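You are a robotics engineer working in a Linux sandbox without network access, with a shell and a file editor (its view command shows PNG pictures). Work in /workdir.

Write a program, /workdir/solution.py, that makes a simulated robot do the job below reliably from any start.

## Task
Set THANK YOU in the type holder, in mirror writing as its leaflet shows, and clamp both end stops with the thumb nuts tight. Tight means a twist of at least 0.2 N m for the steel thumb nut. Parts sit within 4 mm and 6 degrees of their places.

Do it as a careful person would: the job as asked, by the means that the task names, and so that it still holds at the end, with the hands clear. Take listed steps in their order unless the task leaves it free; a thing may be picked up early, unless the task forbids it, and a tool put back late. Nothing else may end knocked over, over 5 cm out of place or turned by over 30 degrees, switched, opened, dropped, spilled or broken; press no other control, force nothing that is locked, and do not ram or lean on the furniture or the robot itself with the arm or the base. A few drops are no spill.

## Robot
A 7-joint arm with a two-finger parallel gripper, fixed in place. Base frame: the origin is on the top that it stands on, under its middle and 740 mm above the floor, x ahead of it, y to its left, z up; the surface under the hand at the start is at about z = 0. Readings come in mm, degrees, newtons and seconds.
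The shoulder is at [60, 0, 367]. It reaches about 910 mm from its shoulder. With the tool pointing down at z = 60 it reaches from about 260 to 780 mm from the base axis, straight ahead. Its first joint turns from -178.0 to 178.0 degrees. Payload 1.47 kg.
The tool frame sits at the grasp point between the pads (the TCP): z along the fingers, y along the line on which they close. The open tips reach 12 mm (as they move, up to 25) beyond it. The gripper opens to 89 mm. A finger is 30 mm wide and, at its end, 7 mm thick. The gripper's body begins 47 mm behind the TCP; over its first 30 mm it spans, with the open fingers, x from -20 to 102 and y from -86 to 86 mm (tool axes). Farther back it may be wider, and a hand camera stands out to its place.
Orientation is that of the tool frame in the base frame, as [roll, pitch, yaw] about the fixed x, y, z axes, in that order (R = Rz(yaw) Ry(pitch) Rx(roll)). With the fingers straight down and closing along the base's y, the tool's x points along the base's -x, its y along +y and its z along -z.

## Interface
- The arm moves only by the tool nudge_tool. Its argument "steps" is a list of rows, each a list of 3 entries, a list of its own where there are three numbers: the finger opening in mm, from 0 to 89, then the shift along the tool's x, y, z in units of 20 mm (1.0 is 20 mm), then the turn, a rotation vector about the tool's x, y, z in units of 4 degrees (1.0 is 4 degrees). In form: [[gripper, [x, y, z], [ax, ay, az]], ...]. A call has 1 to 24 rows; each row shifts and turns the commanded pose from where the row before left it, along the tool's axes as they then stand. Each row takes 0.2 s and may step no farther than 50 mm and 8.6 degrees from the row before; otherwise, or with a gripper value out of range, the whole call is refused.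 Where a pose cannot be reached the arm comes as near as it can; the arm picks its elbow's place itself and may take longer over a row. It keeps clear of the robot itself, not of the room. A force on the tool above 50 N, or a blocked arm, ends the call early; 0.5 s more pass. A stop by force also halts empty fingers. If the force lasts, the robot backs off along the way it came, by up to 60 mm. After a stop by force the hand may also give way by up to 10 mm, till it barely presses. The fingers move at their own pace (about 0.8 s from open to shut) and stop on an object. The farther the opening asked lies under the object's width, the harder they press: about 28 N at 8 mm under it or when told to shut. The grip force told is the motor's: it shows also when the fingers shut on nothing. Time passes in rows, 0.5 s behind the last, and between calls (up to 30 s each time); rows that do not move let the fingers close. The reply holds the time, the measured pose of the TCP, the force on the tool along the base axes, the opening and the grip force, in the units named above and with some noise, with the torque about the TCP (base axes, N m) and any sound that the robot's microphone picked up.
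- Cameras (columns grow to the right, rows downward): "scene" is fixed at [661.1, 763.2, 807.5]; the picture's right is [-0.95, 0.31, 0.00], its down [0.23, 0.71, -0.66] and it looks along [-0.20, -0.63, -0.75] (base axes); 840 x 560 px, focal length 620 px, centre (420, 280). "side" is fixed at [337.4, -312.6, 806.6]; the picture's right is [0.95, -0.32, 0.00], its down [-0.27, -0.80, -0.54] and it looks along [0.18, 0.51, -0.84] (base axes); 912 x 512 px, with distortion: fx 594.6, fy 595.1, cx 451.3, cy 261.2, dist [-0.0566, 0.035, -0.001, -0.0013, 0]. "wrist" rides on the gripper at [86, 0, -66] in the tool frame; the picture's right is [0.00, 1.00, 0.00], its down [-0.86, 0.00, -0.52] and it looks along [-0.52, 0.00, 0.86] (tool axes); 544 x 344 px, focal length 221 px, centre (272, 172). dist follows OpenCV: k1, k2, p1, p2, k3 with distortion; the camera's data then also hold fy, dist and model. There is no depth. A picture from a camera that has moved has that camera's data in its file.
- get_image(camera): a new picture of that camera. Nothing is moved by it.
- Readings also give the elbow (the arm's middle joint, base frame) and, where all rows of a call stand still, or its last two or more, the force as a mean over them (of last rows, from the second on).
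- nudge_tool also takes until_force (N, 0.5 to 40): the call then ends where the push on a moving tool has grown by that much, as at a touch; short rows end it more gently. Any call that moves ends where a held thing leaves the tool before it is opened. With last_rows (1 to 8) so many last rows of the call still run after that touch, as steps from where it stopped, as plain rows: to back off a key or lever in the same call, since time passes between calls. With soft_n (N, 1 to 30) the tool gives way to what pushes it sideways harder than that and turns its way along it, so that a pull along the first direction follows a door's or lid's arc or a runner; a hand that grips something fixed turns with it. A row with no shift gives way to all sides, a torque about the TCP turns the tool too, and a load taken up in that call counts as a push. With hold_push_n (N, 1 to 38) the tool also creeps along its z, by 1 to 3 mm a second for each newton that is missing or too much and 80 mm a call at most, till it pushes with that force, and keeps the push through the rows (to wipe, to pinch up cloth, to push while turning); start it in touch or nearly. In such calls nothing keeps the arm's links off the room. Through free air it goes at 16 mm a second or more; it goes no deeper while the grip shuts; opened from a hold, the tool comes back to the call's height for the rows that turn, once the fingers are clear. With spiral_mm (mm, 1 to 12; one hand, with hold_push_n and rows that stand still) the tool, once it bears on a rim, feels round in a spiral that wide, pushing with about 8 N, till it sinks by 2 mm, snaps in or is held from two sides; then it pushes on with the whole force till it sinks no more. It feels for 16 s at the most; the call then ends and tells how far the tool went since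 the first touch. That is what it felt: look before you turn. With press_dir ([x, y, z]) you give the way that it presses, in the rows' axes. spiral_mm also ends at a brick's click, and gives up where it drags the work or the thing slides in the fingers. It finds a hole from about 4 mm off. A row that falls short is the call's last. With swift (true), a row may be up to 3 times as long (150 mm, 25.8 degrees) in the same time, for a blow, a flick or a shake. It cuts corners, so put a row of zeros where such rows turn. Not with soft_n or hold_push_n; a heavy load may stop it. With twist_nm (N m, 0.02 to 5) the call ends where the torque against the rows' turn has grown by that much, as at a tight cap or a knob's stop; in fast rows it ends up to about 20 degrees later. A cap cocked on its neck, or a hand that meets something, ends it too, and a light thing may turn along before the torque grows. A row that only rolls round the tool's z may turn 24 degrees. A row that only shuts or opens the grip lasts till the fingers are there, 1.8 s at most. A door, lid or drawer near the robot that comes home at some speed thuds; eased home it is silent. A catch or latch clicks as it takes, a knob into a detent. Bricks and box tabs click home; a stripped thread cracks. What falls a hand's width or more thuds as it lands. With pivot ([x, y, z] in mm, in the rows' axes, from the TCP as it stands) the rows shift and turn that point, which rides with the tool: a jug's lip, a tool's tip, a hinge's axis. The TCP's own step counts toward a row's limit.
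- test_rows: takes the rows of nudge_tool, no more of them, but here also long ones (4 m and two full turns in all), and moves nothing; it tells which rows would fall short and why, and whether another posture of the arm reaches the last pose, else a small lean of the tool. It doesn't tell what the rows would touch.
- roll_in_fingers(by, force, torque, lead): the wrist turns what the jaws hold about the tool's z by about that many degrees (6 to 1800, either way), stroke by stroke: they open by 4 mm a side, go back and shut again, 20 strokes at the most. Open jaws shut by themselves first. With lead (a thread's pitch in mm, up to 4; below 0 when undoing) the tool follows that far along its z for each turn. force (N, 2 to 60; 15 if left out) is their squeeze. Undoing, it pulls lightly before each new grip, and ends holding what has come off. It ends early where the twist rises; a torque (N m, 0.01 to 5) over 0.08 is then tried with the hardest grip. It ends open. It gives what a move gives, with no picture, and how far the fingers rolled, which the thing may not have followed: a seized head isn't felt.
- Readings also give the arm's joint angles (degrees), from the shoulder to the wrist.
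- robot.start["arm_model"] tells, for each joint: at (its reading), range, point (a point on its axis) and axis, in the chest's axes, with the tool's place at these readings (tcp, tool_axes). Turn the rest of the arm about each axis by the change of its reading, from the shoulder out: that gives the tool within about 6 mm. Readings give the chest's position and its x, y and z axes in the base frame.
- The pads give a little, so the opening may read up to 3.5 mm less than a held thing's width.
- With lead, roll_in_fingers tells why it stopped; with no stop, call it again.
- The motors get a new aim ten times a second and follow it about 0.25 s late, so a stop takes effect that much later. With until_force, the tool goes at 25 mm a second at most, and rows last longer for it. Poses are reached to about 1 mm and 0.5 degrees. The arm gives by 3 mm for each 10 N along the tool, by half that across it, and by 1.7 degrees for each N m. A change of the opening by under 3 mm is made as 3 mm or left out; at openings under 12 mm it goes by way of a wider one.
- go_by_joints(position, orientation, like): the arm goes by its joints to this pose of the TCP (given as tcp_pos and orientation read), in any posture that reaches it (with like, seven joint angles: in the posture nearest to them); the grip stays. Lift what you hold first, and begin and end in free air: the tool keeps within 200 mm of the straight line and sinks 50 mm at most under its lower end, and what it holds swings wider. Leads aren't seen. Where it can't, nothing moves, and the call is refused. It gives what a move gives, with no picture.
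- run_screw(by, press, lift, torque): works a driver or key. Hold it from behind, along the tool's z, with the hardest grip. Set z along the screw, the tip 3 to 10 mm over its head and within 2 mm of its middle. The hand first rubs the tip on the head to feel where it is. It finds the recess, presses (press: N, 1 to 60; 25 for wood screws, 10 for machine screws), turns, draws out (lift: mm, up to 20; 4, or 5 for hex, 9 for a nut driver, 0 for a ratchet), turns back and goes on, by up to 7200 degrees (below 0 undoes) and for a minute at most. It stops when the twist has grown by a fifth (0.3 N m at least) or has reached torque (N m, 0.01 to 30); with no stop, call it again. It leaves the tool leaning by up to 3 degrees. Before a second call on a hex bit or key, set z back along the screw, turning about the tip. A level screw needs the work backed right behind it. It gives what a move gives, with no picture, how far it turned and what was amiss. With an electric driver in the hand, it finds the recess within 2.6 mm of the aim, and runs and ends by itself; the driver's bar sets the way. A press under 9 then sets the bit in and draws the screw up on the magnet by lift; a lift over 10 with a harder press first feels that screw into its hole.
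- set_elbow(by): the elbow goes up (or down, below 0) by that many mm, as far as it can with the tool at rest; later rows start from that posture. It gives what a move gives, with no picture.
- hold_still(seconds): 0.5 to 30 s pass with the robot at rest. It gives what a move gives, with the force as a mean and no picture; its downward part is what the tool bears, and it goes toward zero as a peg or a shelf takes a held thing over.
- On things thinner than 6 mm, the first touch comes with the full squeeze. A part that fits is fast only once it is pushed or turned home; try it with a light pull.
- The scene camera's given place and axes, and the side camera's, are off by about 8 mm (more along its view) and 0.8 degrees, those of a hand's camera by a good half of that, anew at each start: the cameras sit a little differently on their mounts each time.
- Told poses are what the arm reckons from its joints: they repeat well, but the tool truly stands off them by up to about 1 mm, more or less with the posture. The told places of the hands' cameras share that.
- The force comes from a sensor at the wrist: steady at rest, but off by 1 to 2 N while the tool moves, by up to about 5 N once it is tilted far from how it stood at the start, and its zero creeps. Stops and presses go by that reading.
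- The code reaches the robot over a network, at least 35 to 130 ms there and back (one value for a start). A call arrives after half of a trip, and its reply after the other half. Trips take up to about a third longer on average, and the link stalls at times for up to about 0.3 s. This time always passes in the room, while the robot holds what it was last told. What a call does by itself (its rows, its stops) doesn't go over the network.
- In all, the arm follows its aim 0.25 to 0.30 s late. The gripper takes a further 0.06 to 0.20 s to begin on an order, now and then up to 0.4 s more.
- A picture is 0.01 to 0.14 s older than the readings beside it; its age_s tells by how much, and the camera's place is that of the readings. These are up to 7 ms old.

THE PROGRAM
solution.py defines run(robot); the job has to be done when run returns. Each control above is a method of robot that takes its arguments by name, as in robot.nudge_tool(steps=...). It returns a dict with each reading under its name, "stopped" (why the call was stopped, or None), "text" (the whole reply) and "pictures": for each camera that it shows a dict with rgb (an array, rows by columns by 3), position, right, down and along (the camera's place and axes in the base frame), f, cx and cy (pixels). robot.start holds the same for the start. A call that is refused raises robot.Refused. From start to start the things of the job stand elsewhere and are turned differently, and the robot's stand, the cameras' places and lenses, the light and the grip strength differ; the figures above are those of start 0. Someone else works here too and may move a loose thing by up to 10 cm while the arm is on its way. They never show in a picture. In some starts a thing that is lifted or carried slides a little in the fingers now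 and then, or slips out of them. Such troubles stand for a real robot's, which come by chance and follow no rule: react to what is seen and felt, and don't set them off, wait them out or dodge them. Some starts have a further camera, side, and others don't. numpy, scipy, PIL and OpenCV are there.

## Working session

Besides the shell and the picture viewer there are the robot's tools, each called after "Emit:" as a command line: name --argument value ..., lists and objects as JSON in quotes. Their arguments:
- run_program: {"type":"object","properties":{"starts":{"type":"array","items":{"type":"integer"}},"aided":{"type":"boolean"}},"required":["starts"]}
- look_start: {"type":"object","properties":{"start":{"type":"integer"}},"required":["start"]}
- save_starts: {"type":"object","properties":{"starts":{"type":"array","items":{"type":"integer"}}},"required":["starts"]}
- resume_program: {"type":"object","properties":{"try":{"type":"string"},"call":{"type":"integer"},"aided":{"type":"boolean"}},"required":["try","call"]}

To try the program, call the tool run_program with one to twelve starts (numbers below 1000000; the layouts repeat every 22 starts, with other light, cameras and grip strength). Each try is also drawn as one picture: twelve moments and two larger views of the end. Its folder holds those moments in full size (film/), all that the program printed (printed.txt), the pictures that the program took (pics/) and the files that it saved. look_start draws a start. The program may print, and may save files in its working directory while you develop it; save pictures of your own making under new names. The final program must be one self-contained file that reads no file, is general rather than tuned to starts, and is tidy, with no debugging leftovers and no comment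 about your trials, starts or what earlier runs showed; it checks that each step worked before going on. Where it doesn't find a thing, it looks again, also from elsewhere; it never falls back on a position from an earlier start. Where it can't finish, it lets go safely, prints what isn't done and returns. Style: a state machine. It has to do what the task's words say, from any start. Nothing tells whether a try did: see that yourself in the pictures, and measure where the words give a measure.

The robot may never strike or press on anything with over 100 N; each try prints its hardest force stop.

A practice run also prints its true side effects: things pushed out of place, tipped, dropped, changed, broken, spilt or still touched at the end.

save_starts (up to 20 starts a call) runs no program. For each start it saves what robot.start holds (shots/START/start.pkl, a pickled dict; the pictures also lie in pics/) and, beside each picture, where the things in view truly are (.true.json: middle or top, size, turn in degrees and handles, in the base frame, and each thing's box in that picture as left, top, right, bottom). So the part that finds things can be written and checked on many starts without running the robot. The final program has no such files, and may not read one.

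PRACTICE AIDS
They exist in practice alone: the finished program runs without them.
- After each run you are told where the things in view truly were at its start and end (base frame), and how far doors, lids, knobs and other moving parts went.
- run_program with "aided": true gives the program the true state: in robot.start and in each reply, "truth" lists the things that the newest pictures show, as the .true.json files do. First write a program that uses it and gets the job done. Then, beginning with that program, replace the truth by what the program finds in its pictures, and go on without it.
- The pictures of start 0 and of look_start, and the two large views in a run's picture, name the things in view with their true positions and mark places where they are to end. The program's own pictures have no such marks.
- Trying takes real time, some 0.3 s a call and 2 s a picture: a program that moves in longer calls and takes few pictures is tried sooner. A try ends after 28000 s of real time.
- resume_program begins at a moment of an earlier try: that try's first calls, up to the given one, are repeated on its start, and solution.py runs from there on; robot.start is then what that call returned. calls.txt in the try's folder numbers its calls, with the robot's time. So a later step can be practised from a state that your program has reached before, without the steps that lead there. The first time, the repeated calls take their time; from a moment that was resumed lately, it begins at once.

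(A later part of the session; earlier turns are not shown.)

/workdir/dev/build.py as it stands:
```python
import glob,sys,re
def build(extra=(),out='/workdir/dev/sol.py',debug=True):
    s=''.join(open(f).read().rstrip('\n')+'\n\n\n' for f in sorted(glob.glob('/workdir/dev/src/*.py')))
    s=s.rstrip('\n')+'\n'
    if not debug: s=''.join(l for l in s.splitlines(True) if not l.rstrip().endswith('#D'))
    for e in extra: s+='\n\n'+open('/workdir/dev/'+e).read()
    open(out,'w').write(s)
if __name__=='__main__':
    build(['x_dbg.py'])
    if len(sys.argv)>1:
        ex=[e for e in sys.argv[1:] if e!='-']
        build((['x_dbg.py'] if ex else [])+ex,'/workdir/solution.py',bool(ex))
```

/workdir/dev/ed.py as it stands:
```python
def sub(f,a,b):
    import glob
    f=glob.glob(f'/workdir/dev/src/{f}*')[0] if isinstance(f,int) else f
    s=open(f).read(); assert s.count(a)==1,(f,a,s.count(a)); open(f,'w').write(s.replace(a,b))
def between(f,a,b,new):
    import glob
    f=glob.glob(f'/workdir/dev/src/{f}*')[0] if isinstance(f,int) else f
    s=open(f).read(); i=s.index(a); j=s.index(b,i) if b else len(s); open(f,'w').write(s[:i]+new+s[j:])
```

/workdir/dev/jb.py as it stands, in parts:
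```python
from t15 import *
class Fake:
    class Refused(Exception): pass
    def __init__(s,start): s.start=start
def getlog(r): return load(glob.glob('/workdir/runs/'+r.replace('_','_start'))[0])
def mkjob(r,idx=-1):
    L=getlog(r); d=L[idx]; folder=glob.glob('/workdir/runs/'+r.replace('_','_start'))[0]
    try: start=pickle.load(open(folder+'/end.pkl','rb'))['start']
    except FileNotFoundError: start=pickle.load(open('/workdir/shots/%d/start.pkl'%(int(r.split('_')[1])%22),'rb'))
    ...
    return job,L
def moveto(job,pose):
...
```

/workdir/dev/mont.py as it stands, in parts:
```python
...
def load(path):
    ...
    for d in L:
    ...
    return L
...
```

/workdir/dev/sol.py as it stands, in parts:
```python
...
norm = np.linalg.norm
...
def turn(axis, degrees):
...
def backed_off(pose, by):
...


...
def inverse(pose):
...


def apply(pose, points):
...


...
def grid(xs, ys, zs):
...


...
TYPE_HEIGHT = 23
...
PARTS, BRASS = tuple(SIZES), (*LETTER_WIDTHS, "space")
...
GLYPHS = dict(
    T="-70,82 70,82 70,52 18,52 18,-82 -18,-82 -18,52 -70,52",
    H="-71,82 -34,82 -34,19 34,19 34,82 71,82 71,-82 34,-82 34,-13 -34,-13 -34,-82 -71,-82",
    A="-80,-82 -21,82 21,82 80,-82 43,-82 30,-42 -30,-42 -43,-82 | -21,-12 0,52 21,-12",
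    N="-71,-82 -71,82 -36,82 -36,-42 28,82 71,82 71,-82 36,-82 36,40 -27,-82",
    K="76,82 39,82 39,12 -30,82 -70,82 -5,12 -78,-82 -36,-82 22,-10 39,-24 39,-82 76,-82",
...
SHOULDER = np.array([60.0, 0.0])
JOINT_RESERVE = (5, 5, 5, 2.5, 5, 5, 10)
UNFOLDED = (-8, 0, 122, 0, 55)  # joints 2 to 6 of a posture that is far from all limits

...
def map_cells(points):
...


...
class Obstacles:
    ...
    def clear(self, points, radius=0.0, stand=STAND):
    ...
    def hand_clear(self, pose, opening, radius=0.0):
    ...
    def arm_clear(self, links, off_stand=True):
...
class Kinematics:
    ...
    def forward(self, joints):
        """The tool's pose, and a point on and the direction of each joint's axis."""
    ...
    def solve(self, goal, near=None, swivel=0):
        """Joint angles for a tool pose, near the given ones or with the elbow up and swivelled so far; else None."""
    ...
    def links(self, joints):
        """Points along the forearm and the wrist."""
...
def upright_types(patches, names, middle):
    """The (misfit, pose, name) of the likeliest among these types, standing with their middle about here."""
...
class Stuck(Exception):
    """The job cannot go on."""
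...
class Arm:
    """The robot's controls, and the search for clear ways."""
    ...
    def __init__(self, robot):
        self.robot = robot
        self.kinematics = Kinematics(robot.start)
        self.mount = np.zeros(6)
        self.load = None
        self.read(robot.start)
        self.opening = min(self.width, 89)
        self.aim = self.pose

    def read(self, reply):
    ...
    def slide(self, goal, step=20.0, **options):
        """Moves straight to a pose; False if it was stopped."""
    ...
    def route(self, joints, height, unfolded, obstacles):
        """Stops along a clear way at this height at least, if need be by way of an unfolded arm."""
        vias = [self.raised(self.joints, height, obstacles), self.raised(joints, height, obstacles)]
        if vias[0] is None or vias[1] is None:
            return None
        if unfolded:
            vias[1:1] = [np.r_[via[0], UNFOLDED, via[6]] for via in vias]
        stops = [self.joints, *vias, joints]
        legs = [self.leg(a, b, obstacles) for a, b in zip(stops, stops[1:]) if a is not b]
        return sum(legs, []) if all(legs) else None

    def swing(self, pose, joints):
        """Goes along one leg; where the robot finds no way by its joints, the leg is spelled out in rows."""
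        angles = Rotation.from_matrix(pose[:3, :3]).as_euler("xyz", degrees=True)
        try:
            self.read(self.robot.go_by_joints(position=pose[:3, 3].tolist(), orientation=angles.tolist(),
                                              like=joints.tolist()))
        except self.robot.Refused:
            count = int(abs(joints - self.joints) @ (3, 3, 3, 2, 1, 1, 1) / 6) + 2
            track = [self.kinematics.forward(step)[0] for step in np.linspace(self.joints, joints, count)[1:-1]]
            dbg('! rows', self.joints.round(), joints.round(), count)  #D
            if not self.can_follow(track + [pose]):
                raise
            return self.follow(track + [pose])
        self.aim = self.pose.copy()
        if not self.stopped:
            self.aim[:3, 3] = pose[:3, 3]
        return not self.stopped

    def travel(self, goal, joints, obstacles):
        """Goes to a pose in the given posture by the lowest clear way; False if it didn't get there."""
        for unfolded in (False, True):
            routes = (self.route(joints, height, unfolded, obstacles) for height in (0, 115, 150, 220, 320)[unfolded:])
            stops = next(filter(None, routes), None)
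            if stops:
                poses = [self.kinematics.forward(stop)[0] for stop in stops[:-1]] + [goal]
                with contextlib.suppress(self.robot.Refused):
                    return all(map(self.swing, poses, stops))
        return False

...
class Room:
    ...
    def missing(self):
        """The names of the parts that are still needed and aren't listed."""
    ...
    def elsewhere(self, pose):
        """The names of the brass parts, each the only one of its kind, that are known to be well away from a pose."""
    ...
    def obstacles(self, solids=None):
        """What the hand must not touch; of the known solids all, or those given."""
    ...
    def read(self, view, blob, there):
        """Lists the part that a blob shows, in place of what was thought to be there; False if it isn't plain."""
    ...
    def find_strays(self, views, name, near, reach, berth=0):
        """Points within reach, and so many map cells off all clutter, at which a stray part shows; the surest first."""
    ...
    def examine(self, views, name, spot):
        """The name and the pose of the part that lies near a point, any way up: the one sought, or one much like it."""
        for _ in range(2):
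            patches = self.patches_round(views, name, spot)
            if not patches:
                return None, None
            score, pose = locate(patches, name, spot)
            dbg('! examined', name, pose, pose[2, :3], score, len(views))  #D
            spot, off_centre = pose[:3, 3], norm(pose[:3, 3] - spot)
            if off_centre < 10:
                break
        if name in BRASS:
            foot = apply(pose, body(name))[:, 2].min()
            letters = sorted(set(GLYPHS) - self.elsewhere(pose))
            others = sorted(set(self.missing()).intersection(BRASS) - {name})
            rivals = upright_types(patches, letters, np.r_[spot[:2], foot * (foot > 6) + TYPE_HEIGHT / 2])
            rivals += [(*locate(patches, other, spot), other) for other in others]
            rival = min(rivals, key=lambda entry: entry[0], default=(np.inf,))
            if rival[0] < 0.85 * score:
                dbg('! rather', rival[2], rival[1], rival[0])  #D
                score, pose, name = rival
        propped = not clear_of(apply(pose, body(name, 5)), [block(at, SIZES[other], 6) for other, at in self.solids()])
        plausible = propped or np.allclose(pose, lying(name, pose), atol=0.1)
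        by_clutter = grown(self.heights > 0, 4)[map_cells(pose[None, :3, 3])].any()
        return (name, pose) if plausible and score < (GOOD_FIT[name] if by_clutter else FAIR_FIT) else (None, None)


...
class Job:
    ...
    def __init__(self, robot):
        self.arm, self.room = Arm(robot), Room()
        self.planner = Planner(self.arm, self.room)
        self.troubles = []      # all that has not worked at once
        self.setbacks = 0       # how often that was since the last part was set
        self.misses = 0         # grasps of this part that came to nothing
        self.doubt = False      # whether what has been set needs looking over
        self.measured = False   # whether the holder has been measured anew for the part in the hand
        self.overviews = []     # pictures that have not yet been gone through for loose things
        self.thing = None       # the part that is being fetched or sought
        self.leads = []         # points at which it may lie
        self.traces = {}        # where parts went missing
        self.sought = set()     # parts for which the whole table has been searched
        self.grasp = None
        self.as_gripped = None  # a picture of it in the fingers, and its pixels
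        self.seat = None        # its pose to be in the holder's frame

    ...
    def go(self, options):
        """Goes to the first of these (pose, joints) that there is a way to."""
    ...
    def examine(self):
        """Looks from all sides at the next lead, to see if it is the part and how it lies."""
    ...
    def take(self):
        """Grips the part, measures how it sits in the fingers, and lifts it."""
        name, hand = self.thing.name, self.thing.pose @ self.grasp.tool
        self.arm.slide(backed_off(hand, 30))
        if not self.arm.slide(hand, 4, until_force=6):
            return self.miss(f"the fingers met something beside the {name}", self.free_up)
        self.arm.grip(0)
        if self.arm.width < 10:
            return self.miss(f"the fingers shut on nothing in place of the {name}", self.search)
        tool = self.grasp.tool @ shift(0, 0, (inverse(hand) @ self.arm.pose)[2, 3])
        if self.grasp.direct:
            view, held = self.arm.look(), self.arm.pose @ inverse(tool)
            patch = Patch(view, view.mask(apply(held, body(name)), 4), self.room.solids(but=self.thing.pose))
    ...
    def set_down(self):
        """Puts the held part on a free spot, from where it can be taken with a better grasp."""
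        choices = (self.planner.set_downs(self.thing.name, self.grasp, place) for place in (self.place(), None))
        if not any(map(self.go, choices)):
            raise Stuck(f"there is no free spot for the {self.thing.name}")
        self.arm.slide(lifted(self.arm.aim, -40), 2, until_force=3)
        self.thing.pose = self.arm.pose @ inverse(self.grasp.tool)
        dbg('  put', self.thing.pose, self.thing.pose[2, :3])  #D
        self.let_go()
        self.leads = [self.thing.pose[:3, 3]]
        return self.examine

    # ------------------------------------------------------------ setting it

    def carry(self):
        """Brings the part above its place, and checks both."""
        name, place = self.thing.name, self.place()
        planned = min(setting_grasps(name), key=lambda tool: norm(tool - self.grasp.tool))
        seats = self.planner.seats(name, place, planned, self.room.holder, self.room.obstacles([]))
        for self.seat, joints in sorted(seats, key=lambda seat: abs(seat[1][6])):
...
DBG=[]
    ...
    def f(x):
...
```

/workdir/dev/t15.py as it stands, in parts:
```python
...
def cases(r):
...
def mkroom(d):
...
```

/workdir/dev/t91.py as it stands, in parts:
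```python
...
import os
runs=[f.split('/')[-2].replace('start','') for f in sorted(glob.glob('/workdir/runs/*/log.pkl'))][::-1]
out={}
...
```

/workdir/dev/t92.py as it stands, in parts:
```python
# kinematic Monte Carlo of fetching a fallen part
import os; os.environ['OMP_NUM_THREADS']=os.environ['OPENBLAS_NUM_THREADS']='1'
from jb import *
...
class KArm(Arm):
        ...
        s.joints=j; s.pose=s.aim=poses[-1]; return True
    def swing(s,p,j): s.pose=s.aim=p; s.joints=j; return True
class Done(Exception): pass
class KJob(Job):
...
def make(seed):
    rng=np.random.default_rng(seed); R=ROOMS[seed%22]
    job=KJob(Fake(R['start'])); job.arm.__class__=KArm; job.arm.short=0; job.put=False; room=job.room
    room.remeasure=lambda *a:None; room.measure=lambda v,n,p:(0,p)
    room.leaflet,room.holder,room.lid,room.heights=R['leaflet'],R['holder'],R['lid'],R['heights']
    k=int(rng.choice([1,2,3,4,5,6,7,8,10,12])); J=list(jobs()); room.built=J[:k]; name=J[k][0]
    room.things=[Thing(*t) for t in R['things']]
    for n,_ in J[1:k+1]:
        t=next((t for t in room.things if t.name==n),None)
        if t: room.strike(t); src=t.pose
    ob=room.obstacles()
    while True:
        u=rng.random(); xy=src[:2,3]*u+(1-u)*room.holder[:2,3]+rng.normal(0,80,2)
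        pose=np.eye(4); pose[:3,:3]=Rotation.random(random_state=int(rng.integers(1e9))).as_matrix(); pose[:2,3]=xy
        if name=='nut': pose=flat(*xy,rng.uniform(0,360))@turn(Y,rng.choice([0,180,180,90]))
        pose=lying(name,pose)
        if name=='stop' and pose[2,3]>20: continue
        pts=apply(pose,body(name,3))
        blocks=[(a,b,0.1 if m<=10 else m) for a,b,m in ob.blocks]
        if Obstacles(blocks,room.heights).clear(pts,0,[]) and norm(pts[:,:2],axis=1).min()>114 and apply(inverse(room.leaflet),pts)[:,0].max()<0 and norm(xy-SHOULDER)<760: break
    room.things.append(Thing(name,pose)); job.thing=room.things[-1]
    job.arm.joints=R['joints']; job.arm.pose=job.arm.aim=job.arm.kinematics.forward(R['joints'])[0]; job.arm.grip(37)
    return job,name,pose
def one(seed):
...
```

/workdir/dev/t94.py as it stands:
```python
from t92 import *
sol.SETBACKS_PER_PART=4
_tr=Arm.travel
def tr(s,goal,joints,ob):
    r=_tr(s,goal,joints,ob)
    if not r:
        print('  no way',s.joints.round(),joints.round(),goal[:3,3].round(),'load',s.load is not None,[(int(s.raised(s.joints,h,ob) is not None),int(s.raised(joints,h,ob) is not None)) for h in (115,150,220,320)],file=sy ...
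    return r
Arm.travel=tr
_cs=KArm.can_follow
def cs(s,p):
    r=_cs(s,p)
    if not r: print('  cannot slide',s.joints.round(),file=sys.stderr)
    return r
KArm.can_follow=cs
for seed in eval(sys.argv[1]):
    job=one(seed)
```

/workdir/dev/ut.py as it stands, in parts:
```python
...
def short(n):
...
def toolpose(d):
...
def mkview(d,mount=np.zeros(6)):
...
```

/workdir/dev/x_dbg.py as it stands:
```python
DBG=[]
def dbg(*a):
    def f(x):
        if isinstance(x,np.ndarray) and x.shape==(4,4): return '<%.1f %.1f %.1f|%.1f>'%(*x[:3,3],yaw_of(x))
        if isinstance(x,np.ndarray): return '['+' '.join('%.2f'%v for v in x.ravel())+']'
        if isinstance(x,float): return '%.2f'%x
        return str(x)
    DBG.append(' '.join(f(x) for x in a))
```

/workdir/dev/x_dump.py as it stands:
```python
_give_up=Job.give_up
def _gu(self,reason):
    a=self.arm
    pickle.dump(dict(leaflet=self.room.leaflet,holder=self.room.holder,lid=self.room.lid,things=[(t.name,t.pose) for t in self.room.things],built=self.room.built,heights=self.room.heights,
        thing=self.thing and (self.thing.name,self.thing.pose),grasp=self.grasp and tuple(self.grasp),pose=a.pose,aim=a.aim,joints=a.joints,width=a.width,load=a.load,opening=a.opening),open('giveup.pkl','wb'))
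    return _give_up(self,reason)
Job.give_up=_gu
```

```bash
cd /workdir/dev; cat > /tmp/e.py <<'EOF'
from ed import *
sub(30,'''UNFOLDED = (-8, 0, 122, 0, 55)  # joints 2 to 6 of a posture that is far from all limits''','''UNFOLDED = (-8, 0, 122, 0, 55), (-30, 0, 140, 0, 60)  # joints 2 to 6 of high postures that are far from all limits''')
sub(60,'''np.r_[via[0], UNFOLDED, via[6]]''','''np.r_[via[0], unfolded, via[6]]''')
sub(60,'''        for unfolded in (False, True):
            routes = (self.route(joints, height, unfolded, obstacles) for height in (0, 115, 150, 220, 320)[unfolded:])
''','''        for unfolded in (None, *UNFOLDED):
            heights = (115, 150, 220, 320) if unfolded else (0, 115, 150, 220, 320)
            routes = (self.route(joints, height, unfolded, obstacles) for height in heights)
''')
# hard zones for seeds >= 10000: at the leaflet's foot, or close to the robot; never deep under the plate
sub('t92.py','''        pose=np.eye(4); pose[:3,:3]=Rot''','''        if seed>=10000:
            m=rng.integers(3); a=rng.uniform(-2,2)
            xy=[apply(room.leaflet,(rng.uniform(-110,-10),rng.uniform(-420,420),0))[:2],SHOULDER+rng.uniform(90,300)*np.array([np.cos(a),np.sin(a)]),apply(room.holder,(rng.uniform(-170,170),rng.uniform(-80,80),0))[:2]][m]
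            if xy[0]<160 and -160<xy[1]<240 or apply(inverse(room.leaflet),np.r_[xy,0])[0]<-520: continue
        pose=np.eye(4); pose[:3,:3]=Rot''')
EOF
PYTHONPATH=. python3 /tmp/e.py && python3 build.py && python3 t92.py '[524]'; (timeout 560 python3 t92.py 'range(10000,12000,2)' > k0.txt 2>&1 &) ; timeout 560 python3 t92.py 'range(10001,12000,2)' > k1.txt 2>&1; wc -l k0.txt k1.txt; grep -h "FAIL\|Error" k0.txt k1.txt | cut -c1-260; grep -h -v "short 0" k0.txt k1.txt | wc -l; grep -h "no way\|reached" k0.txt k1.txt | grep ok | cut -c1-200; grep -h -o "awkwardly': [0-9]*" k0.txt k1.txt | sort | uniq -c
```

```text
524 18 H [187.  61.] leafx -243 turns 1 short 0 t 1 ok {'the H lies awkwardly': 2}
  371 k0.txt
  431 k1.txt
  802 total
10214 6 N [ 108. -174.] leafx -279 turns 1 short 0 t 41 FAIL the N cannot be reached {'the N cannot be reached': 9}
10292 18 O [ 282. -138.] leafx -151 turns 1 short 0 t 16 FAIL there is no free spot for the O {'the O lies awkwardly': 1}
10492 20 space [  99. -269.] leafx -336 turns 0 short 0 t 6 FAIL there is no free spot for the space {'the space lies awkwardly': 1}
10584 2 space [ 287. -183.] leafx -200 turns 1 short 0 t 8 FAIL there is no free spot for the space {'the space lies awkwardly': 1}
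10634 8 A [ 132. -167.] leafx -283 turns 0 short 0 t 39 FAIL the A cannot be reached {'the A cannot be reached': 9}
10009 21 U [  98. -282.] leafx -391 turns 2 short 0 t 12 FAIL there is no free spot for the U {'the U lies awkwardly': 1}
10013 3 space [169. -64.] leafx -223 turns 0 short 0 t 6 FAIL there is no free spot for the space {'the space lies awkwardly': 1}
10167 3 U [ 261. -109.] leafx -130 turns 2 short 0 t 17 FAIL there is no free spot for the U {'the U lies awkwardly': 1}
10343 3 Y [ 285. -151.] leafx -105 turns 1 short 0 t 14 FAIL there is no free spot for the Y {'the Y lies awkwardly': 1}
10563 3 Y [  44. -165.] leafx -346 turns 1 short 0 t 33 FAIL the Y cannot be reached {'the Y cannot be reached': 9}
10701 9 Y [ 237. -145.] leafx -243 turns 1 short 0 t 6 FAIL there is no free spot for the Y {'the Y lies awkwardly': 1}
10717 3 Y [320. -80.] leafx -72 turns 0 short 0 t 8 FAIL there is no free spot for the Y {'the Y lies awkwardly': 1}
10845 21 nut [ 231. -147.] leafx -254 turns 2 short 0 t 20 FAIL there is no free spot for the nut {'the nut lies awkwardly': 1}
2
10396 12 N [ 199. -252.] leafx -304 turns 2 short 0 t 25 ok {'the N cannot be reached': 1, 'the N lies awkwardly': 3}
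    401 awkwardly': 1
    282 awkwardly': 2
      5 awkwardly': 3
```

```bash
cd /workdir/dev; for s in 10013 10717 10292 10492 10584 10701 10845; do python3 t94.py "[$s]" 2>&1 | cut -c1-200 | tail -4; done
```

```text
  no way [-31.  -7.   4. 178.  -3.  23.  -4.] [101.  15.   1. 152.  18.  27.  17.] [-20. 289.  65.] load True [(0, 1), (1, 1), (0, 1), (0, 1)]
  no way [-31.  -7.   4. 178.  -3.  23.  -4.] [ 93.  15.   2. 151.  30.  25.  28.] [ 12. 309.  65.] load True [(0, 1), (1, 1), (0, 1), (0, 1)]
  no way [-31.  -7.   4. 178.  -3.  23.  -4.] [ 88.  15.   3. 152.  44.  20.  40.] [ 40. 327.  65.] load True [(0, 1), (1, 1), (0, 1), (0, 1)]
10013 3 space [169. -64.] leafx -223 turns 0 short 0 t 6 FAIL there is no free spot for the space {'the space lies awkwardly': 1}
  no way [  -7.    3.   -3.  172. -151.   30.   -4.] [105.  24.  -2. 138. -29.  49. -17.] [ 59. 311.  67.] load True [(0, 1), (0, 1), (0, 1), (0, 1)]
  no way [  -7.    3.   -3.  172. -151.   30.   -4.] [109.  25.  -2. 136. -27.  51. -16.] [ 34. 311.  67.] load True [(0, 1), (0, 1), (0, 1), (0, 1)]
  no way [  -7.    3.   -3.  172. -151.   30.   -4.] [103.  29.  -1. 128.  -9.  58.  -6.] [ 17. 317.  67.] load True [(0, 1), (0, 1), (0, 1), (0, 1)]
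10717 3 Y [320. -80.] leafx -72 turns 0 short 0 t 9 FAIL there is no free spot for the Y {'the Y lies awkwardly': 1}
  no way [-32.   5.  -0. 170.  -0.   5. 109.] [-38.  32.   0. 123.   0.  25. 103.] [ 450. -300.   64.] load True [(1, 1), (1, 1), (0, 1), (0, 1)]
  no way [-32.   5.  -0. 170.  -0.   5. 109.] [-30.  34.   0. 119.   0.  27. 111.] [ 500. -250.   64.] load True [(1, 1), (1, 1), (0, 1), (0, 1)]
  no way [-32.   5.  -0. 170.  -0.   5. 109.] [-36.  34.   0. 118.   0.  27. 105.] [ 475. -300.   64.] load True [(1, 1), (1, 1), (0, 1), (0, 1)]
10292 18 O [ 282. -138.] leafx -151 turns 1 short 0 t 19 FAIL there is no free spot for the O {'the O lies awkwardly': 1}
  no way [-95.   6.   3. 165.  91.  23.  24.] [  2.  19.  -3. 146. -43.  33. -27.] [383. -57.  66.] load True [(1, 1), (1, 1), (0, 1), (0, 1)]
  no way [-95.   6.   3. 165.  91.  23.  24.] [ 11.  17.  -2. 149. -38.  34. -22.] [358.  -7.  66.] load True [(1, 1), (1, 1), (0, 1), (0, 1)]
  no way [-95.   6.   3. 165.  91.  23.  24.] [-19.  30.  -4. 126. -46.  33. -48.] [ 458. -232.   66.] load True [(1, 1), (1, 1), (0, 1), (0, 1)]
10492 20 space [  99. -269.] leafx -336 turns 0 short 0 t 7 FAIL there is no free spot for the space {'the space lies awkwardly': 1}
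  no way [ -46.    9.   -3.  158. -122.    3.  -47.] [ -6.  16.  -4. 151. -51.  18. -49.] [400. -64.  70.] load True [(1, 1), (0, 1), (0, 1), (0, 1)]
  no way [ -46.    9.   -3.  158. -122.    3.  -47.] [ -0.  14.  -1. 151. -15.  29. -16.] [359. -20.  70.] load True [(1, 1), (0, 1), (0, 1), (0, 1)]
  no way [ -46.    9.   -3.  158. -122.    3.  -47.] [ -6.  17.  -8. 149. -69.   9. -65.] [420. -66.  70.] load True [(1, 1), (0, 1), (0, 1), (0, 1)]
10584 2 space [ 287. -183.] leafx -200 turns 1 short 0 t 11 FAIL there is no free spot for the space {'the space lies awkwardly': 1}
  no way [-39.   1.  -0. 176.   0.   3.  57.] [-15.  20.  -0. 147.   0.  13.  81.] [ 425. -100.   64.] load True [(1, 1), (1, 1), (0, 1), (0, 1)]
  no way [-39.   1.  -0. 176.   0.   3.  57.] [-12.  19.  -0. 148.  -0.  13.  85.] [425. -75.  64.] load True [(1, 1), (1, 1), (0, 1), (0, 1)]
  no way [-39.   1.  -0. 176.   0.   3.  57.] [-32.  25.  -0. 137.   0.  18.  35.] [ 425. -225.   64.] load True [(1, 1), (1, 1), (0, 1), (0, 1)]
10701 9 Y [ 237. -145.] leafx -243 turns 1 short 0 t 7 FAIL there is no free spot for the Y {'the Y lies awkwardly': 1}
  no way [-41.   1.   2. 170.  72.  15.  32.] [ -8.  49.  -8. 103. -86.  45. 145.] [ 597. -278.   63.] load True [(1, 1), (1, 1), (0, 1), (0, 1)]
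  no way [-41.   1.   2. 170.  72.  15.  32.] [ -11.   48.    6.  105.   69.   56. -146.] [597. 103.  63.] load True [(1, 1), (1, 1), (0, 1), (0, 1)]
  no way [-41.   1.   2. 170.  72.  15.  32.] [  -9.   48.    6.  105.   71.   55. -146.] [597. 128.  63.] load True [(1, 1), (1, 0), (0, 0), (0, 0)]
10845 21 nut [ 231. -147.] leafx -254 turns 2 short 0 t 26 FAIL there is no free spot for the nut {'the nut lies awkwardly': 1}
```

```bash
cd /workdir/dev; cat > /tmp/e.py <<'EOF'
from ed import *
sub(60,'''        self.load = None
        self.read(robot.start)''','''        self.load = None
        self.trail = collections.deque(maxlen=10)
        self.read(robot.start)''')
sub(60,'''        angles = Rotation.from_matrix(pose[:3, :3]).as_euler("xyz", degrees=True)
        try:''','''        self.trail.append((self.pose, self.joints))
        angles = Rotation.from_matrix(pose[:3, :3]).as_euler("xyz", degrees=True)
        try:''')
sub(80,'''        self.grasp = None
''','''        self.grasp = None
        self.way_in = []        # (pose, joints) of the stops by which the hand came to it
''')
sub(80,'''        self.arm.slide(backed_off(hand, 30))
        if not self.arm.slide(hand, 4''','''        self.way_in = [*self.arm.trail, (self.arm.pose, self.arm.joints)]
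        self.arm.slide(backed_off(hand, 30))
        if not self.arm.slide(hand, 4''')
sub(80,'''            raise Stuck(f"there is no free spot for the {self.thing.name}")
''','''            return self.back_out
''')
sub(80,'''        self.leads = [self.thing.pose[:3, 3]]
        return self.examine
''','''        self.leads = [self.thing.pose[:3, 3]]
        return self.examine

    def back_out(self):
        """Takes the held part out of a tight corner, by one stop back along the way that the hand came."""
        while self.way_in:
            if self.go([self.way_in.pop()]):
                return self.set_down
        raise Stuck(f"there is no way to a free spot for the {self.thing.name}")
''')
EOF
PYTHONPATH=. python3 /tmp/e.py && python3 build.py && (python3 t92.py '[10013,10717,10292,10492,10584]' & python3 t92.py '[10701,10845,10009,10167,10343]'; wait)
```

```text
10701 9 Y [ 237. -145.] leafx -243 turns 1 short 0 t 13 FAIL there is no way to a free spot for the Y {'the Y lies awkwardly': 1}
10013 3 space [169. -64.] leafx -223 turns 0 short 0 t 13 FAIL there is no way to a free spot for the space {'the space lies awkwardly': 1}
10717 3 Y [320. -80.] leafx -72 turns 0 short 0 t 11 ok {'the Y lies awkwardly': 1}
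10845 21 nut [ 231. -147.] leafx -254 turns 2 short 0 t 34 FAIL there is no way to a free spot for the nut {'the nut lies awkwardly': 1}
10292 18 O [ 282. -138.] leafx -151 turns 1 short 0 t 23 FAIL there is no way to a free spot for the O {'the O lies awkwardly': 1}
10492 20 space [  99. -269.] leafx -336 turns 0 short 0 t 8 ok {'the space lies awkwardly': 1}
10584 2 space [ 287. -183.] leafx -200 turns 1 short 0 t 12 ok {'the space lies awkwardly': 2}
10009 21 U [  98. -282.] leafx -391 turns 2 short 0 t 22 FAIL there is no way to a free spot for the U {'the U lies awkwardly': 1}
10167 3 U [ 261. -109.] leafx -130 turns 2 short 0 t 26 FAIL there is no way to a free spot for the U {'the U lies awkwardly': 1}
10343 3 Y [ 285. -151.] leafx -105 turns 1 short 0 t 18 ok {'the Y lies awkwardly': 2}
```

```bash
cd /workdir/dev; cat > t97.py <<'EOF'
from t92 import *
class Stop(Exception): pass
def bo(s):
    arm=s.arm; ob=s.room.obstacles()
    print('at',arm.pose[:3,3].round(),arm.joints.round(),'heights near',np.unique(s.room.heights[map_cells(arm.pose[:3,3]+grid(range(-40,41,10),range(-40,41,10),(0,)))]),file=sys.stderr)
    j0=arm.joints
    for p,j in s.way_in[::-1][:5]:
        count = int(norm((j - j0) * (3, 3, 3, 2, 1, 1, 0.7)) / 9) + 2; out=''
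        for i,q in enumerate(np.linspace(j0,j,count+1)[1:-1]):
            P=arm.kinematics.forward(q)[0]; sl=min(8,i,count-2-i)
            out+='H' if not ob.hand_clear(P,arm.width,sl) else 'A' if not ob.arm_clear(arm.kinematics.links(q)) else 'L' if not ob.clear(apply(P,arm.load),sl) else '.'
        print('  ',p[:3,3].round(),j.round(),out,file=sys.stderr); j0=j
    raise Done
KJob.back_out=bo
for s in eval(sys.argv[1]): one(s)
EOF
(python3 t97.py '[10013,10292,10701]' >o0.txt 2>&1 & python3 t97.py '[10845,10009,10167]' > o1.txt 2>&1; wait); cat o0.txt o1.txt
```

```text
at [195. -74.  79.] [-31.  -7.   4. 178.  -3.  23.  -4.] heights near [0.]
   [195. -74.  79.] [-28.  -7.  -0. 178.  -4.  23.  -3.] ..
10013 3 space [169. -64.] leafx -223 turns 0 short 0 t 7 ok {'the space lies awkwardly': 1}
at [ 282. -138.   74.] [-32.   5.  -0. 170.  -0.   5. 109.] heights near [0.]
   [ 282. -138.   79.] [-32.   3.  -0. 170.  -0.   7. 109.] .
10292 18 O [ 282. -138.] leafx -151 turns 1 short 0 t 18 ok {'the O lies awkwardly': 1}
at [ 237. -145.   74.] [-39.   1.  -0. 176.   0.   3.  57.] heights near [0.]
   [ 237. -145.   79.] [-39.  -1.  -0. 176.  -0.   4.  57.] .
10701 9 Y [ 237. -145.] leafx -243 turns 1 short 0 t 7 ok {'the Y lies awkwardly': 1}
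at [ 229. -148.   76.] [-41.   1.   2. 170.  72.  15.  32.] heights near [0.]
   [ 219. -156.   79.] [-45.  -0.   1. 171.  66.  16.  33.] ..
10845 21 nut [ 231. -147.] leafx -254 turns 2 short 0 t 26 ok {'the nut lies awkwardly': 1}
at [ 108. -272.   77.] [-72.   7.  -4. 163. -96.  21. -26.] heights near [0.]
   [ 123. -258.   77.] [-68.   6.  -3. 164. -92.  22. -25.] ..
10009 21 U [  98. -282.] leafx -391 turns 2 short 0 t 12 ok {'the U lies awkwardly': 1}
at [ 261. -109.   74.] [-29.   1.   0. 176.  -0.   3. 140.] heights near [0.]
   [ 261. -109.   79.] [-29.  -1.   0. 176.   0.   5. 140.] .
10167 3 U [ 261. -109.] leafx -130 turns 2 short 0 t 15 ok {'the U lies awkwardly': 1}
```

```bash
cd /workdir/dev; sed -i 's/def swing(s,p,j): s.pose=/def swing(s,p,j): s.trail.append((s.pose,s.joints)); s.pose=/' t92.py;  (python3 t92.py '[10013,10717,10292,10492,10584]' & python3 t92.py '[10701,10845,10009,10167,10343]'; wait)
```

```text
10013 3 space [169. -64.] leafx -223 turns 0 short 0 t 10 ok {'the space lies awkwardly': 1}
10701 9 Y [ 237. -145.] leafx -243 turns 1 short 0 t 11 ok {'the Y lies awkwardly': 2}
10717 3 Y [320. -80.] leafx -72 turns 0 short 0 t 9 ok {'the Y lies awkwardly': 1}
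10292 18 O [ 282. -138.] leafx -151 turns 1 short 0 t 19 ok {'the O lies awkwardly': 2}
10492 20 space [  99. -269.] leafx -336 turns 0 short 0 t 6 ok {'the space lies awkwardly': 1}
10584 2 space [ 287. -183.] leafx -200 turns 1 short 0 t 11 ok {'the space lies awkwardly': 2}
10845 21 nut [ 231. -147.] leafx -254 turns 2 short 0 t 71 ok {'the nut lies awkwardly': 2}
10009 21 U [  98. -282.] leafx -391 turns 2 short 0 t 18 ok {'the U lies awkwardly': 2}
10167 3 U [ 261. -109.] leafx -130 turns 2 short 0 t 29 ok {'the U lies awkwardly': 3}
10343 3 Y [ 285. -151.] leafx -105 turns 1 short 0 t 13 ok {'the Y lies awkwardly': 2}
```

```bash
cd /workdir/dev; (timeout 570 python3 t92.py 'range(2000,4000)' > k0.txt 2>&1 &) ; timeout 570 python3 t92.py 'range(12000,14000)' > k1.txt 2>&1; wc -l k0.txt k1.txt; grep -h "FAIL\|Error" k0.txt k1.txt | cut -c1-260; grep -h -v "short 0" k0.txt k1.txt | cut -c1-200; grep -h "no way\|reached" k0.txt k1.txt | grep ok | cut -c1-200; grep -h -o "awkwardly': [0-9]*" k0.txt k1.txt | sort | uniq -c
```

```text
  453 k0.txt
  293 k1.txt
  746 total
2074 6 N [ 52. 131.] leafx -350 turns 1 short 0 t 40 FAIL the N cannot be reached {'the N cannot be reached': 9}
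2230 8 N [ 92. 166.] leafx -325 turns 1 short 0 t 56 FAIL the N cannot be reached {'the N cannot be reached': 9}
2284 18 stop [ 92. 157.] leafx -338 turns 1 short 0 t 59 FAIL the stop cannot be reached {'the stop cannot be reached': 9}
12125 3 stop [ 190. -217.] leafx -198 turns 1 short 0 t 23 FAIL there is no way to a free spot for the stop {'the stop lies awkwardly': 1}
12191 3 O [  20. -169.] leafx -369 turns 1 short 0 t 39 FAIL the O cannot be reached {'the O cannot be reached': 9}
2200 0 H [389.  34.] leafx -233 turns 1 short 1 t 1 ok {'the H lies awkwardly': 1}
12040 6 O [ 228. -113.] leafx -162 turns 1 short 0 t 15 ok {'the O cannot be reached': 1, 'the O lies awkwardly': 1}
    389 awkwardly': 1
    243 awkwardly': 2
      4 awkwardly': 3
```

```bash
cd /workdir/dev; python3 - <<'EOF'
import pickle
s=pickle.load(open('/workdir/runs/080_start22027/end.pkl','rb'))['start']
open('x_res2.py','w').write("START=%r\n"%{k:s[k] for k in('arm_model','chest position')}+'''_run=run
class _R:
    def __init__(s,r): s.r=r; s.Refused=r.Refused; s.start=dict(r.start,**START)
    def __getattr__(s,n): return getattr(s.r,n)
def run(robot): _run(_R(robot))
''')
EOF
cd ..; python3 dev/build.py x_tap.py x_dump.py x_res2.py
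```

```text
(no output)
```

Emit:
resume_program --try "079_start22027" --call 133 --aided true

```text
start 22027: the program ran to its end; ended at 813 s after 376 calls; force stops 0; side effects: none; picture: runs/081_start22027/film.png
truly, at the start (base frame, mm): type holder middle [358.0, 41.0, 19.0], turned -143.0 degrees; letter t type middle [324.0, 213.0, 12.0], turned 165.0 degrees; letter h type middle [188.0, -146.0, 12.0], turned 171.0 degrees; letter a type middle [504.0, 263.0, 12.0], turned -18.0 degrees; letter n type middle [162.0, -290.0, 12.0], turned 33.0 degrees; letter k type middle [354.0, 248.0, 12.0], turned -47.0 degrees; brass space middle [209.0, 116.0, 10.0], turned 27.0 degrees; letter y type middle [191.0, 34.0, 12.0], turned -26.0 degrees; letter o type middle [259.0, -171.0, 12.0], turned 24.0 degrees; letter u type middle [438.0, -58.0, 12.0], turned 139.0 degrees; black end stop middle [462.0, 14.0, 8.0], turned 69.0 degrees; black end stop middle [339.0, -245.0, 8.0], turned -109.0 degrees; steel thumb nut middle [357.0, 348.0, 7.0], turned -169.0 degrees; steel thumb nut middle [188.0, -252.0, 7.0], turned 49.0 degrees; type leaflet middle [620.0, -111.0, 133.0], turned -139.0 degrees; letter r type middle [141.0, -170.0, 12.0], turned -135.0 degrees
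truly, at the end (base frame, mm): type holder middle [366.0, 28.0, 19.0], turned -137.0 degrees; letter t type middle [399.0, 200.0, 12.0], turned 42.0 degrees; letter h type middle [550.0, 99.0, 12.0], turned -78.0 degrees; letter a type middle [504.0, 263.0, 12.0], turned -18.0 degrees; letter n type middle [162.0, -290.0, 12.0], turned 33.0 degrees; letter k type middle [354.0, 248.0, 12.0], turned -47.0 degrees; brass space middle [209.0, 116.0, 10.0], turned 27.0 degrees; letter y type middle [191.0, 34.0, 12.0], turned -26.0 degrees; letter o type middle [259.0, -171.0, 12.0], turned 24.0 degrees; letter u type middle [438.0, -58.0, 12.0], turned 139.0 degrees; black end stop middle [462.0, 14.0, 8.0], turned 69.0 degrees; black end stop middle [339.0, -245.0, 8.0], turned -109.0 degrees; steel thumb nut middle [357.0, 348.0, 7.0], turned -169.0 degrees; steel thumb nut middle [188.0, -252.0, 7.0], turned 49.0 degrees; letter e type middle [555.0, 244.0, 12.0], turned -132.0 degrees; type leaflet middle [620.0, -111.0, 133.0], turned -139.0 degrees
Not done: T, H, A, N, K, space, Y, O, U, stop, stop, nut, nut; the T is no longer where it was seen.
On the way: the H is no longer where it was seen (1x).
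On the way: the H lies awkwardly (1x).
On the way: the T lies awkwardly (1x).
On the way: the T is no longer where it was seen (18x).
 it was seen; 0 T is no longer where it was seen; 0 T is no longer where it was seen; 0 T is no longer where it was seen; 0 T is no longer where it was seen; 0 T is no longer where it was seen; 0 T is no longer where it was seen; 0 T is no longer where it was seen; GIVE UP T is no longer where it wa
```

```bash
cd /workdir; grep -v "  pic\|    read" runs/081_start22027/dbg.txt | grep -v "^inspect\|look at" | cut -c1-170 | head -90
```

```text
survey None <378.2 -104.2 78.1|146.1>
  leaflet <565.8 -35.3 0.0|-49.0> 0.86
  holder <367.8 27.1 0.0|42.8> 0.94 5
calibrate None <184.5 -400.4 329.9|17.3>
  calibrated [2.37 3.40 6.77 0.05 -0.07 0.07] <366.3 27.3 0.0|42.8> 0.19 4
  lid <335.0 -424.0 0.0|39.0> 1.18
  things None[405, -123] stop[463, 14] space[209, 115] U[439, -58] O[258, -172] stop[339, -245] R[141, -169] N[162, -291] nut[188, -252] V[134, -78] Y[191, 34] A[506, 263
choose None <541.4 213.0 105.5|60.2>
search T <541.4 213.0 105.5|60.2>
  stray [414.31 71.26 32.00] 1.63
  stray [406.31 -112.74 25.00] 0.93
  stray [406.31 -124.74 12.00] 3.84
  stray [414.31 75.26 32.00] 2.60
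  stray [410.31 -84.74 50.00] 0.90
  stray [401.31 -125.24 12.00] 3.78
  stray [416.31 69.76 32.00] 2.52
  stray [416.31 -87.74 50.00] 1.00
examine T <185.6 -400.9 329.7|17.4>
  stray [404.71 -123.94 7.00] 2.68
  stray [438.31 -114.34 50.00] 0.90
  stray [397.51 -157.54 50.00] 0.88
! examined T <404.2 -122.9 8.0|47.8> [-1.00 0.00 0.00] 0.17 3
  things stop[463, 14] space[209, 115] U[439, -58] O[258, -172] stop[339, -245] R[141, -169] N[162, -291] nut[188, -252] V[134, -78] Y[191, 34] A[506, 263] K[354, 248] nu
choose T <409.0 -113.0 90.6|-102.6>
search H <409.0 -113.0 90.6|-102.6>
  stray [414.31 75.26 32.00] 1.65
  stray [414.31 75.26 32.00] 2.63
  stray [416.31 77.26 32.00] 2.50
examine H <184.3 -401.3 330.2|17.2>
  stray [417.51 71.26 25.00] 2.43
! examined H <416.3 73.0 31.5|41.9> [-0.00 0.18 0.98] 0.75 3
! examined H <415.7 73.4 30.9|42.7> [-0.01 -0.00 1.00] 0.69 3
  things stop[463, 14] space[209, 115] U[439, -58] O[258, -172] stop[339, -245] R[141, -169] N[162, -291] nut[188, -252] V[134, -78] Y[191, 34] A[506, 263] K[354, 248] nu
choose H <407.6 83.9 110.5|-52.9>
approach H <407.6 83.9 110.5|-52.9>
  measured 0.78 <-0.3 -2.2 -0.0|-1.0> False 37.00 -0.82
! 0 the H is no longer where it was seen
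search H <416.0 72.7 105.4|-137.1>
  stray [415.72 73.41 32.00] 1.82
examine H <416.0 73.3 200.0|17.8>
  stray [414.12 71.81 25.00] 2.48
! examined H <416.3 73.0 31.6|42.2> [-0.04 0.16 0.99] 0.74 3
  things stop[463, 14] space[209, 115] U[439, -58] O[258, -172] stop[339, -245] R[141, -169] N[162, -291] nut[188, -252] V[134, -78] Y[191, 34] A[506, 263] K[354, 248] nu
choose H <405.8 78.7 110.8|-27.3>
approach H <405.8 78.7 110.8|-27.3>
  measured 0.75 <-0.3 -0.7 0.1|0.3> False 32.00 -9.29
take H <418.1 75.3 106.0|132.2>
! 0 the H lies awkwardly
set_down H <417.1 72.7 100.4|132.5>
  stopped nudge_tool stopped in row 18: the force on the tool changed by as much as [397.8, 201.6, 37.0] [-0.2, -0.1, -0.1]
  put <400.4 198.7 13.2|42.6> [-0.00 -0.00 1.00]
examine H <392.1 208.0 86.1|132.6>
  stray [398.84 199.53 7.00] 2.33
  stray [434.84 199.53 50.00] 1.03
  stray [374.84 225.93 50.00] 0.72
! examined H <399.9 199.8 11.5|44.0> [-0.00 -0.00 1.00] 0.59 3
  things stop[463, 14] space[209, 115] U[439, -58] O[258, -172] stop[339, -245] R[141, -169] N[162, -291] nut[188, -252] V[134, -78] Y[191, 34] A[506, 263] K[354, 248] nu
choose H <389.2 195.8 91.8|12.6>
approach T <389.2 195.8 91.8|12.6>
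  measured 0.41 <0.0 -0.0 -1.2|-0.0> False 37.00 65.00
take T <376.4 -104.9 78.6|146.3>
! 0 the T lies awkwardly
set_down T <395.9 -117.3 78.7|146.0>
  REFUSED go_by_joints it found no way there; nothing moved
! rows [-11.00 -23.00 -14.00 167.00 -41.00 14.00 -132.00] [38.00 30.00 -4.00 105.00 -48.00 79.00 138.00] 135
  stopped nudge_tool stopped in row 20: the force on the tool changed by as much as [545.9, 120.9, 26.8] [-0.1, -0.3, 0.6]
  put <550.3 98.7 10.9|-78.8> [-0.18 0.00 0.98]
examine T <538.4 160.7 55.8|-78.8>
  stray [551.10 99.51 12.00] 2.49
  stray [563.10 61.11 50.00] 0.60
! examined T <550.3 97.7 11.5|10.2> [-0.00 -0.00 1.00] 0.63 3
  things stop[463, 14] space[209, 115] U[439, -58] O[258, -172] stop[339, -245] R[141, -169] N[162, -291] nut[188, -252] V[134, -78] Y[191, 34] A[506, 263] K[354, 248] nu
choose T <547.7 109.4 89.7|-74.0>
approach T <547.7 109.4 89.7|-74.0>
  measured 0.73 <0.0 -0.4 0.0|1.6> True 37.00 0
! 0 the T is no longer where it was seen
search T <542.3 96.4 86.2|10.2>
  stray [550.27 97.74 18.00] 1.69
examine T <551.1 97.1 200.5|-20.0>
  stray [551.07 98.54 12.00] 2.52
! examined T <552.5 99.0 11.5|-78.8> [-0.00 -0.00 1.00] 0.64 3
  things stop[463, 14] space[209, 115] U[439, -58] O[258, -172] stop[339, -245] R[141, -169] N[162, -291] nut[188, -252] V[134, -78] Y[191, 34] A[506, 263] K[354, 248] nu
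choose T <539.2 95.5 96.7|9.9>
approach T <539.2 95.5 96.7|9.9>
  measured 0.73 <-1.2 0.6 0.0|-0.2> True 37.00 0
! 0 the T is no longer where it was seen
search T <551.1 106.7 85.9|-79.0>
  stray [548.54 98.96 12.00] 1.71
examine T <553.0 98.7 200.7|-83.8>
  stray [551.74 99.76 12.00] 2.49
```

```bash
cd /workdir; grep -n "def upright_types" -A32 dev/src/50_shapes.py
```

```text
148:def upright_types(patches, names, middle):
149-    """The (misfit, pose, name) of the likeliest among these types, standing with their middle about here."""
150-    guesses = [(name, flat(*middle[:2], yaw, middle[2])) for name in names for yaw in range(0, 360, 15)]
151-    likeliest = sorted(guesses, key=lambda guess: misfit(patches, *guess))[:8]
152-    return [(*settle(patches, name, pose), name) for name, pose in likeliest]
153-
154-
155-def recognise(patch):
156-    """The (misfit, pose, name) of each reading of a patch as an upright part, best first."""
157-    view, middle = patch.view, patch.pixels.mean(0)
158-    readings = upright_types([patch], GLYPHS, view.point_at(middle, TYPE_HEIGHT / 2))
159-    for name, yaws in (("nut", (0,)), ("stop", range(0, 180, 12)), ("space", range(0, 180, 15))):
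160-        height = SIZES[name][2]
161-        guesses = [flat(*view.point_at(middle, height * share)[:2], yaw, height / 2)
162-                   for share in (0.5, 0.75, 1) for yaw in yaws]
163-        readings.append((*settle([patch], name, min(guesses, key=lambda pose: misfit([patch], name, pose))), name))
164-        if name == "stop":
165-            readings.append((*settle([patch], name, spun(readings[-1][1], 180)), name))
166-    return sorted(readings, key=lambda entry: entry[0])
167-
168-
169-def likeness(view, name, pose):
170-    """How well the picture shows the top of a part within 3 mm of this pose, 1 at best."""
171-    width, depth, height = SIZES[name]
172-    top = grid(np.linspace(-0.45, 0.45, 17) * width, np.linspace(-0.45, 0.45, 17) * depth, (height / 2,))
173-    if name == "stop":
174-        # Its inner half alone: the nut covers the rest.
175-        return view.sample(view.black, apply(pose, top * (0.35, 0.7, 1) - 14 * X)).mean()
176-    if name not in GLYPHS:
177-        return view.sample(view.grey if name == "nut" else view.brass, apply(pose, top * (0.7, 0.7, 1))).mean()
178-    face = glyph_image(name, 5)[tuple((top[:, 1::-1] * 10 + 150).astype(int).T)]
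179-    seen = [view.sample(view.rgb[..., 0], apply(pose, top + offset))
180-            for offset in grid(np.arange(-3, 3.1, 0.5), np.arange(-2, 2.1, 0.5), (0,))]
```

```bash
cd /workdir/dev; cat > /tmp/e.py <<'EOF'
from ed import *
sub(65,'''            letters = sorted(set(GLYPHS) - self.elsewhere(pose))
            others = sorted(set(self.missing()).intersection(BRASS) - {name})
            rivals = upright_types(patches, letters, np.r_[spot[:2], foot * (foot > 6) + TYPE_HEIGHT / 2])
''','''            middle = np.r_[spot[:2], foot * (foot > 6) + TYPE_HEIGHT / 2]
            listed = self.elsewhere(pose).intersection(GLYPHS)
            others = sorted(set(self.missing()).intersection(BRASS) - {name})
            rivals = upright_types(patches, sorted(set(GLYPHS) - listed), middle)
            # A letter that is listed elsewhere may have been mistaken with its face hidden; it must fit far better.
            rivals += [(1.5 * reading[0], *reading[1:]) for reading in upright_types(patches, sorted(listed), middle)]
''')
EOF
PYTHONPATH=. python3 /tmp/e.py && python3 build.py; cat > t98.py <<'EOF'
import os; os.environ['OMP_NUM_THREADS']=os.environ['OPENBLAS_NUM_THREADS']='1'
from t15 import *
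import sol
runs=[f.split('/')[-2].replace('start','') for f in sorted(glob.glob('/workdir/runs/*/log.pkl'))][::-1][int(sys.argv[1])::2]
for r in runs:
  try:
    for n,(i,ds) in enumerate(cases(r)):
        name=ds[0]['tag'].split()[1]
        if name not in BRASS or not ds[0]['truth'] or n>9: continue
        room=mkroom(ds[0]); views=[mkview(d,d['mount']) for d in ds]
        rays=[(v.place,apply(toolpose(d),apply(turn(Y,-18),Z))-toolpose(d)[:3,3]) for v,d in zip(views,ds)]; A=sum(np.eye(3)-np.outer(r,r) for p,r in rays); b=sum((np.eye(3)-np.outer(r,r))@p for p,r in rays); g=apply(toolpose(ds[0]),Arm.CAMERA+140*apply(turn(Y,-18),Z)); aim=np.linalg.solve(A+1e-3*np.eye(3),b+1e-3*g)
        spot=(room.find_strays(views,name,aim,40)+[aim])[0]; sol.DBG.clear()
        found,pose=room.examine(views,name,spot)
        t=min((t for d in ds for t in d['truth']),key=lambda t:norm(np.array(t['centre'])-(spot if pose is None else pose[:3,3])))
        print(r,i,name,'->',found,'true',short(t['name']),'ELSE'*bool(found and found!=name and found in room.elsewhere(pose)),'BAD'*bool(found and found!=short(t['name'])),[l.split()[1:3]+l.split()[-2:] for l in sol.DBG if l[0]=='!'],flush=True)
  except Exception as e: print(r,'ERR',repr(e))
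EOF
(timeout 570 python3 t98.py 0 > o0.txt 2>&1 &); timeout 570 python3 t98.py 1 > o1.txt 2>&1; wc -l o0.txt o1.txt; grep -h "ELSE\|BAD\|ERR" o0.txt o1.txt | cut -c1-200; tail -qn1 o0.txt o1.txt
```

```text
  112 o0.txt
  113 o1.txt
  225 total
081_22027 26 T -> T true H  BAD [['examined', 'T', '0.17', '3']]
081_22027 36 H -> H true T  BAD [['examined', 'H', '0.73', '3']]
081_22027 46 H -> T true T ELSE  [['examined', 'H', '0.59', '3'], ['rather', 'T', '11.5|42.2>', '0.39']]
081_22027 50 T -> H true H ELSE  [['examined', 'T', '0.63', '3'], ['rather', 'H', '11.5|-78.4>', '0.33']]
081_22027 56 T -> H true H ELSE  [['examined', 'T', '0.64', '3'], ['rather', 'H', '11.5|-78.6>', '0.32']]
081_22027 62 T -> H true H ELSE  [['examined', 'T', '0.61', '3'], ['rather', 'H', '11.5|-78.5>', '0.34']]
081_22027 68 T -> H true H ELSE  [['examined', 'T', '0.64', '3'], ['rather', 'H', '11.5|-78.5>', '0.34']]
081_22027 74 T -> H true H ELSE  [['examined', 'T', '0.62', '3'], ['rather', 'H', '11.5|-78.5>', '0.37']]
081_22027 80 T -> H true H ELSE  [['examined', 'T', '0.64', '3'], ['rather', 'H', '11.5|-78.4>', '0.30']]
059_140 87 K -> K true K   [['examined', 'K', '0.33', '3']]
058_138 62 A -> A true A   [['examined', 'A', '0.35', '3']]
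```

```bash
cd /workdir; python3 dev/build.py x_tap.py x_dump.py x_res2.py
```

```text
(no output)
```

Emit:
resume_program --try "079_start22027" --call 133 --aided true

```text
start 22027: the program ran to its end; ended at 1254 s after 666 calls; force stops 0; side effects: none; picture: runs/082_start22027/film.png
truly, at the start (base frame, mm): type holder middle [358.0, 41.0, 19.0], turned -143.0 degrees; letter t type middle [324.0, 213.0, 12.0], turned 165.0 degrees; letter h type middle [188.0, -146.0, 12.0], turned 171.0 degrees; letter a type middle [504.0, 263.0, 12.0], turned -18.0 degrees; letter n type middle [162.0, -290.0, 12.0], turned 33.0 degrees; letter k type middle [354.0, 248.0, 12.0], turned -47.0 degrees; brass space middle [209.0, 116.0, 10.0], turned 27.0 degrees; letter y type middle [191.0, 34.0, 12.0], turned -26.0 degrees; letter o type middle [259.0, -171.0, 12.0], turned 24.0 degrees; letter u type middle [438.0, -58.0, 12.0], turned 139.0 degrees; black end stop middle [462.0, 14.0, 8.0], turned 69.0 degrees; black end stop middle [339.0, -245.0, 8.0], turned -109.0 degrees; steel thumb nut middle [357.0, 348.0, 7.0], turned -169.0 degrees; steel thumb nut middle [188.0, -252.0, 7.0], turned 49.0 degrees; type leaflet middle [620.0, -111.0, 133.0], turned -139.0 degrees; letter r type middle [141.0, -170.0, 12.0], turned -135.0 degrees
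truly, at the end (base frame, mm): type holder middle [366.0, 28.0, 19.0], turned -137.0 degrees; letter t type middle [416.0, 74.0, 32.0], turned 43.0 degrees; letter h type middle [404.0, 63.0, 32.0], turned 43.0 degrees; letter a type middle [391.0, 51.0, 32.0], turned 43.0 degrees; letter n type middle [379.0, 40.0, 32.0], turned 43.0 degrees; letter k type middle [366.0, 28.0, 32.0], turned 43.0 degrees; brass space middle [355.0, 17.0, 30.0], turned 43.0 degrees; letter y type middle [343.0, 6.0, 32.0], turned 43.0 degrees; letter o type middle [330.0, -5.0, 32.0], turned -137.0 degrees; letter u type middle [317.0, -17.0, 32.0], turned 43.0 degrees; black end stop middle [442.0, 98.0, 19.0], turned 43.0 degrees; black end stop middle [290.0, -42.0, 19.0], turned -137.0 degrees; steel thumb nut middle [282.0, -50.0, 33.0], turned 73.0 degrees; steel thumb nut middle [450.0, 106.0, 33.0], turned -99.0 degrees; letter v type middle [134.0, -78.0, 12.0], turned -135.0 degrees; type leaflet middle [620.0, -111.0, 133.0], turned -139.0 degrees
THANK YOU is set and both end stops are clamped.
On the way: the H is no longer where it was seen (2x).
On the way: the H was not found (1x).
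On the way: the T lies awkwardly (2x).
On the way: the T was not found (1x).
On the way: the space lies awkwardly (1x).
On the way: the Y lies awkwardly (1x).
On the way: the O has slid in the fingers (1x).
n; 0 H is no longer where it was seen; 0 H was not found; rows [-10.00 -24.00 -13.00 168.00 -41.; rather H <549.9 101.2 11.5|-78.6> 0.20; 0 T was not found; rows [4.00 1.00 -0.00 163.00 0.00 16.0; WOULD would fall short: row 22, 23 (ro; rows [27.00 -14.00 1.00 175.00 40.00 2; 7 O has slid in fingers
```

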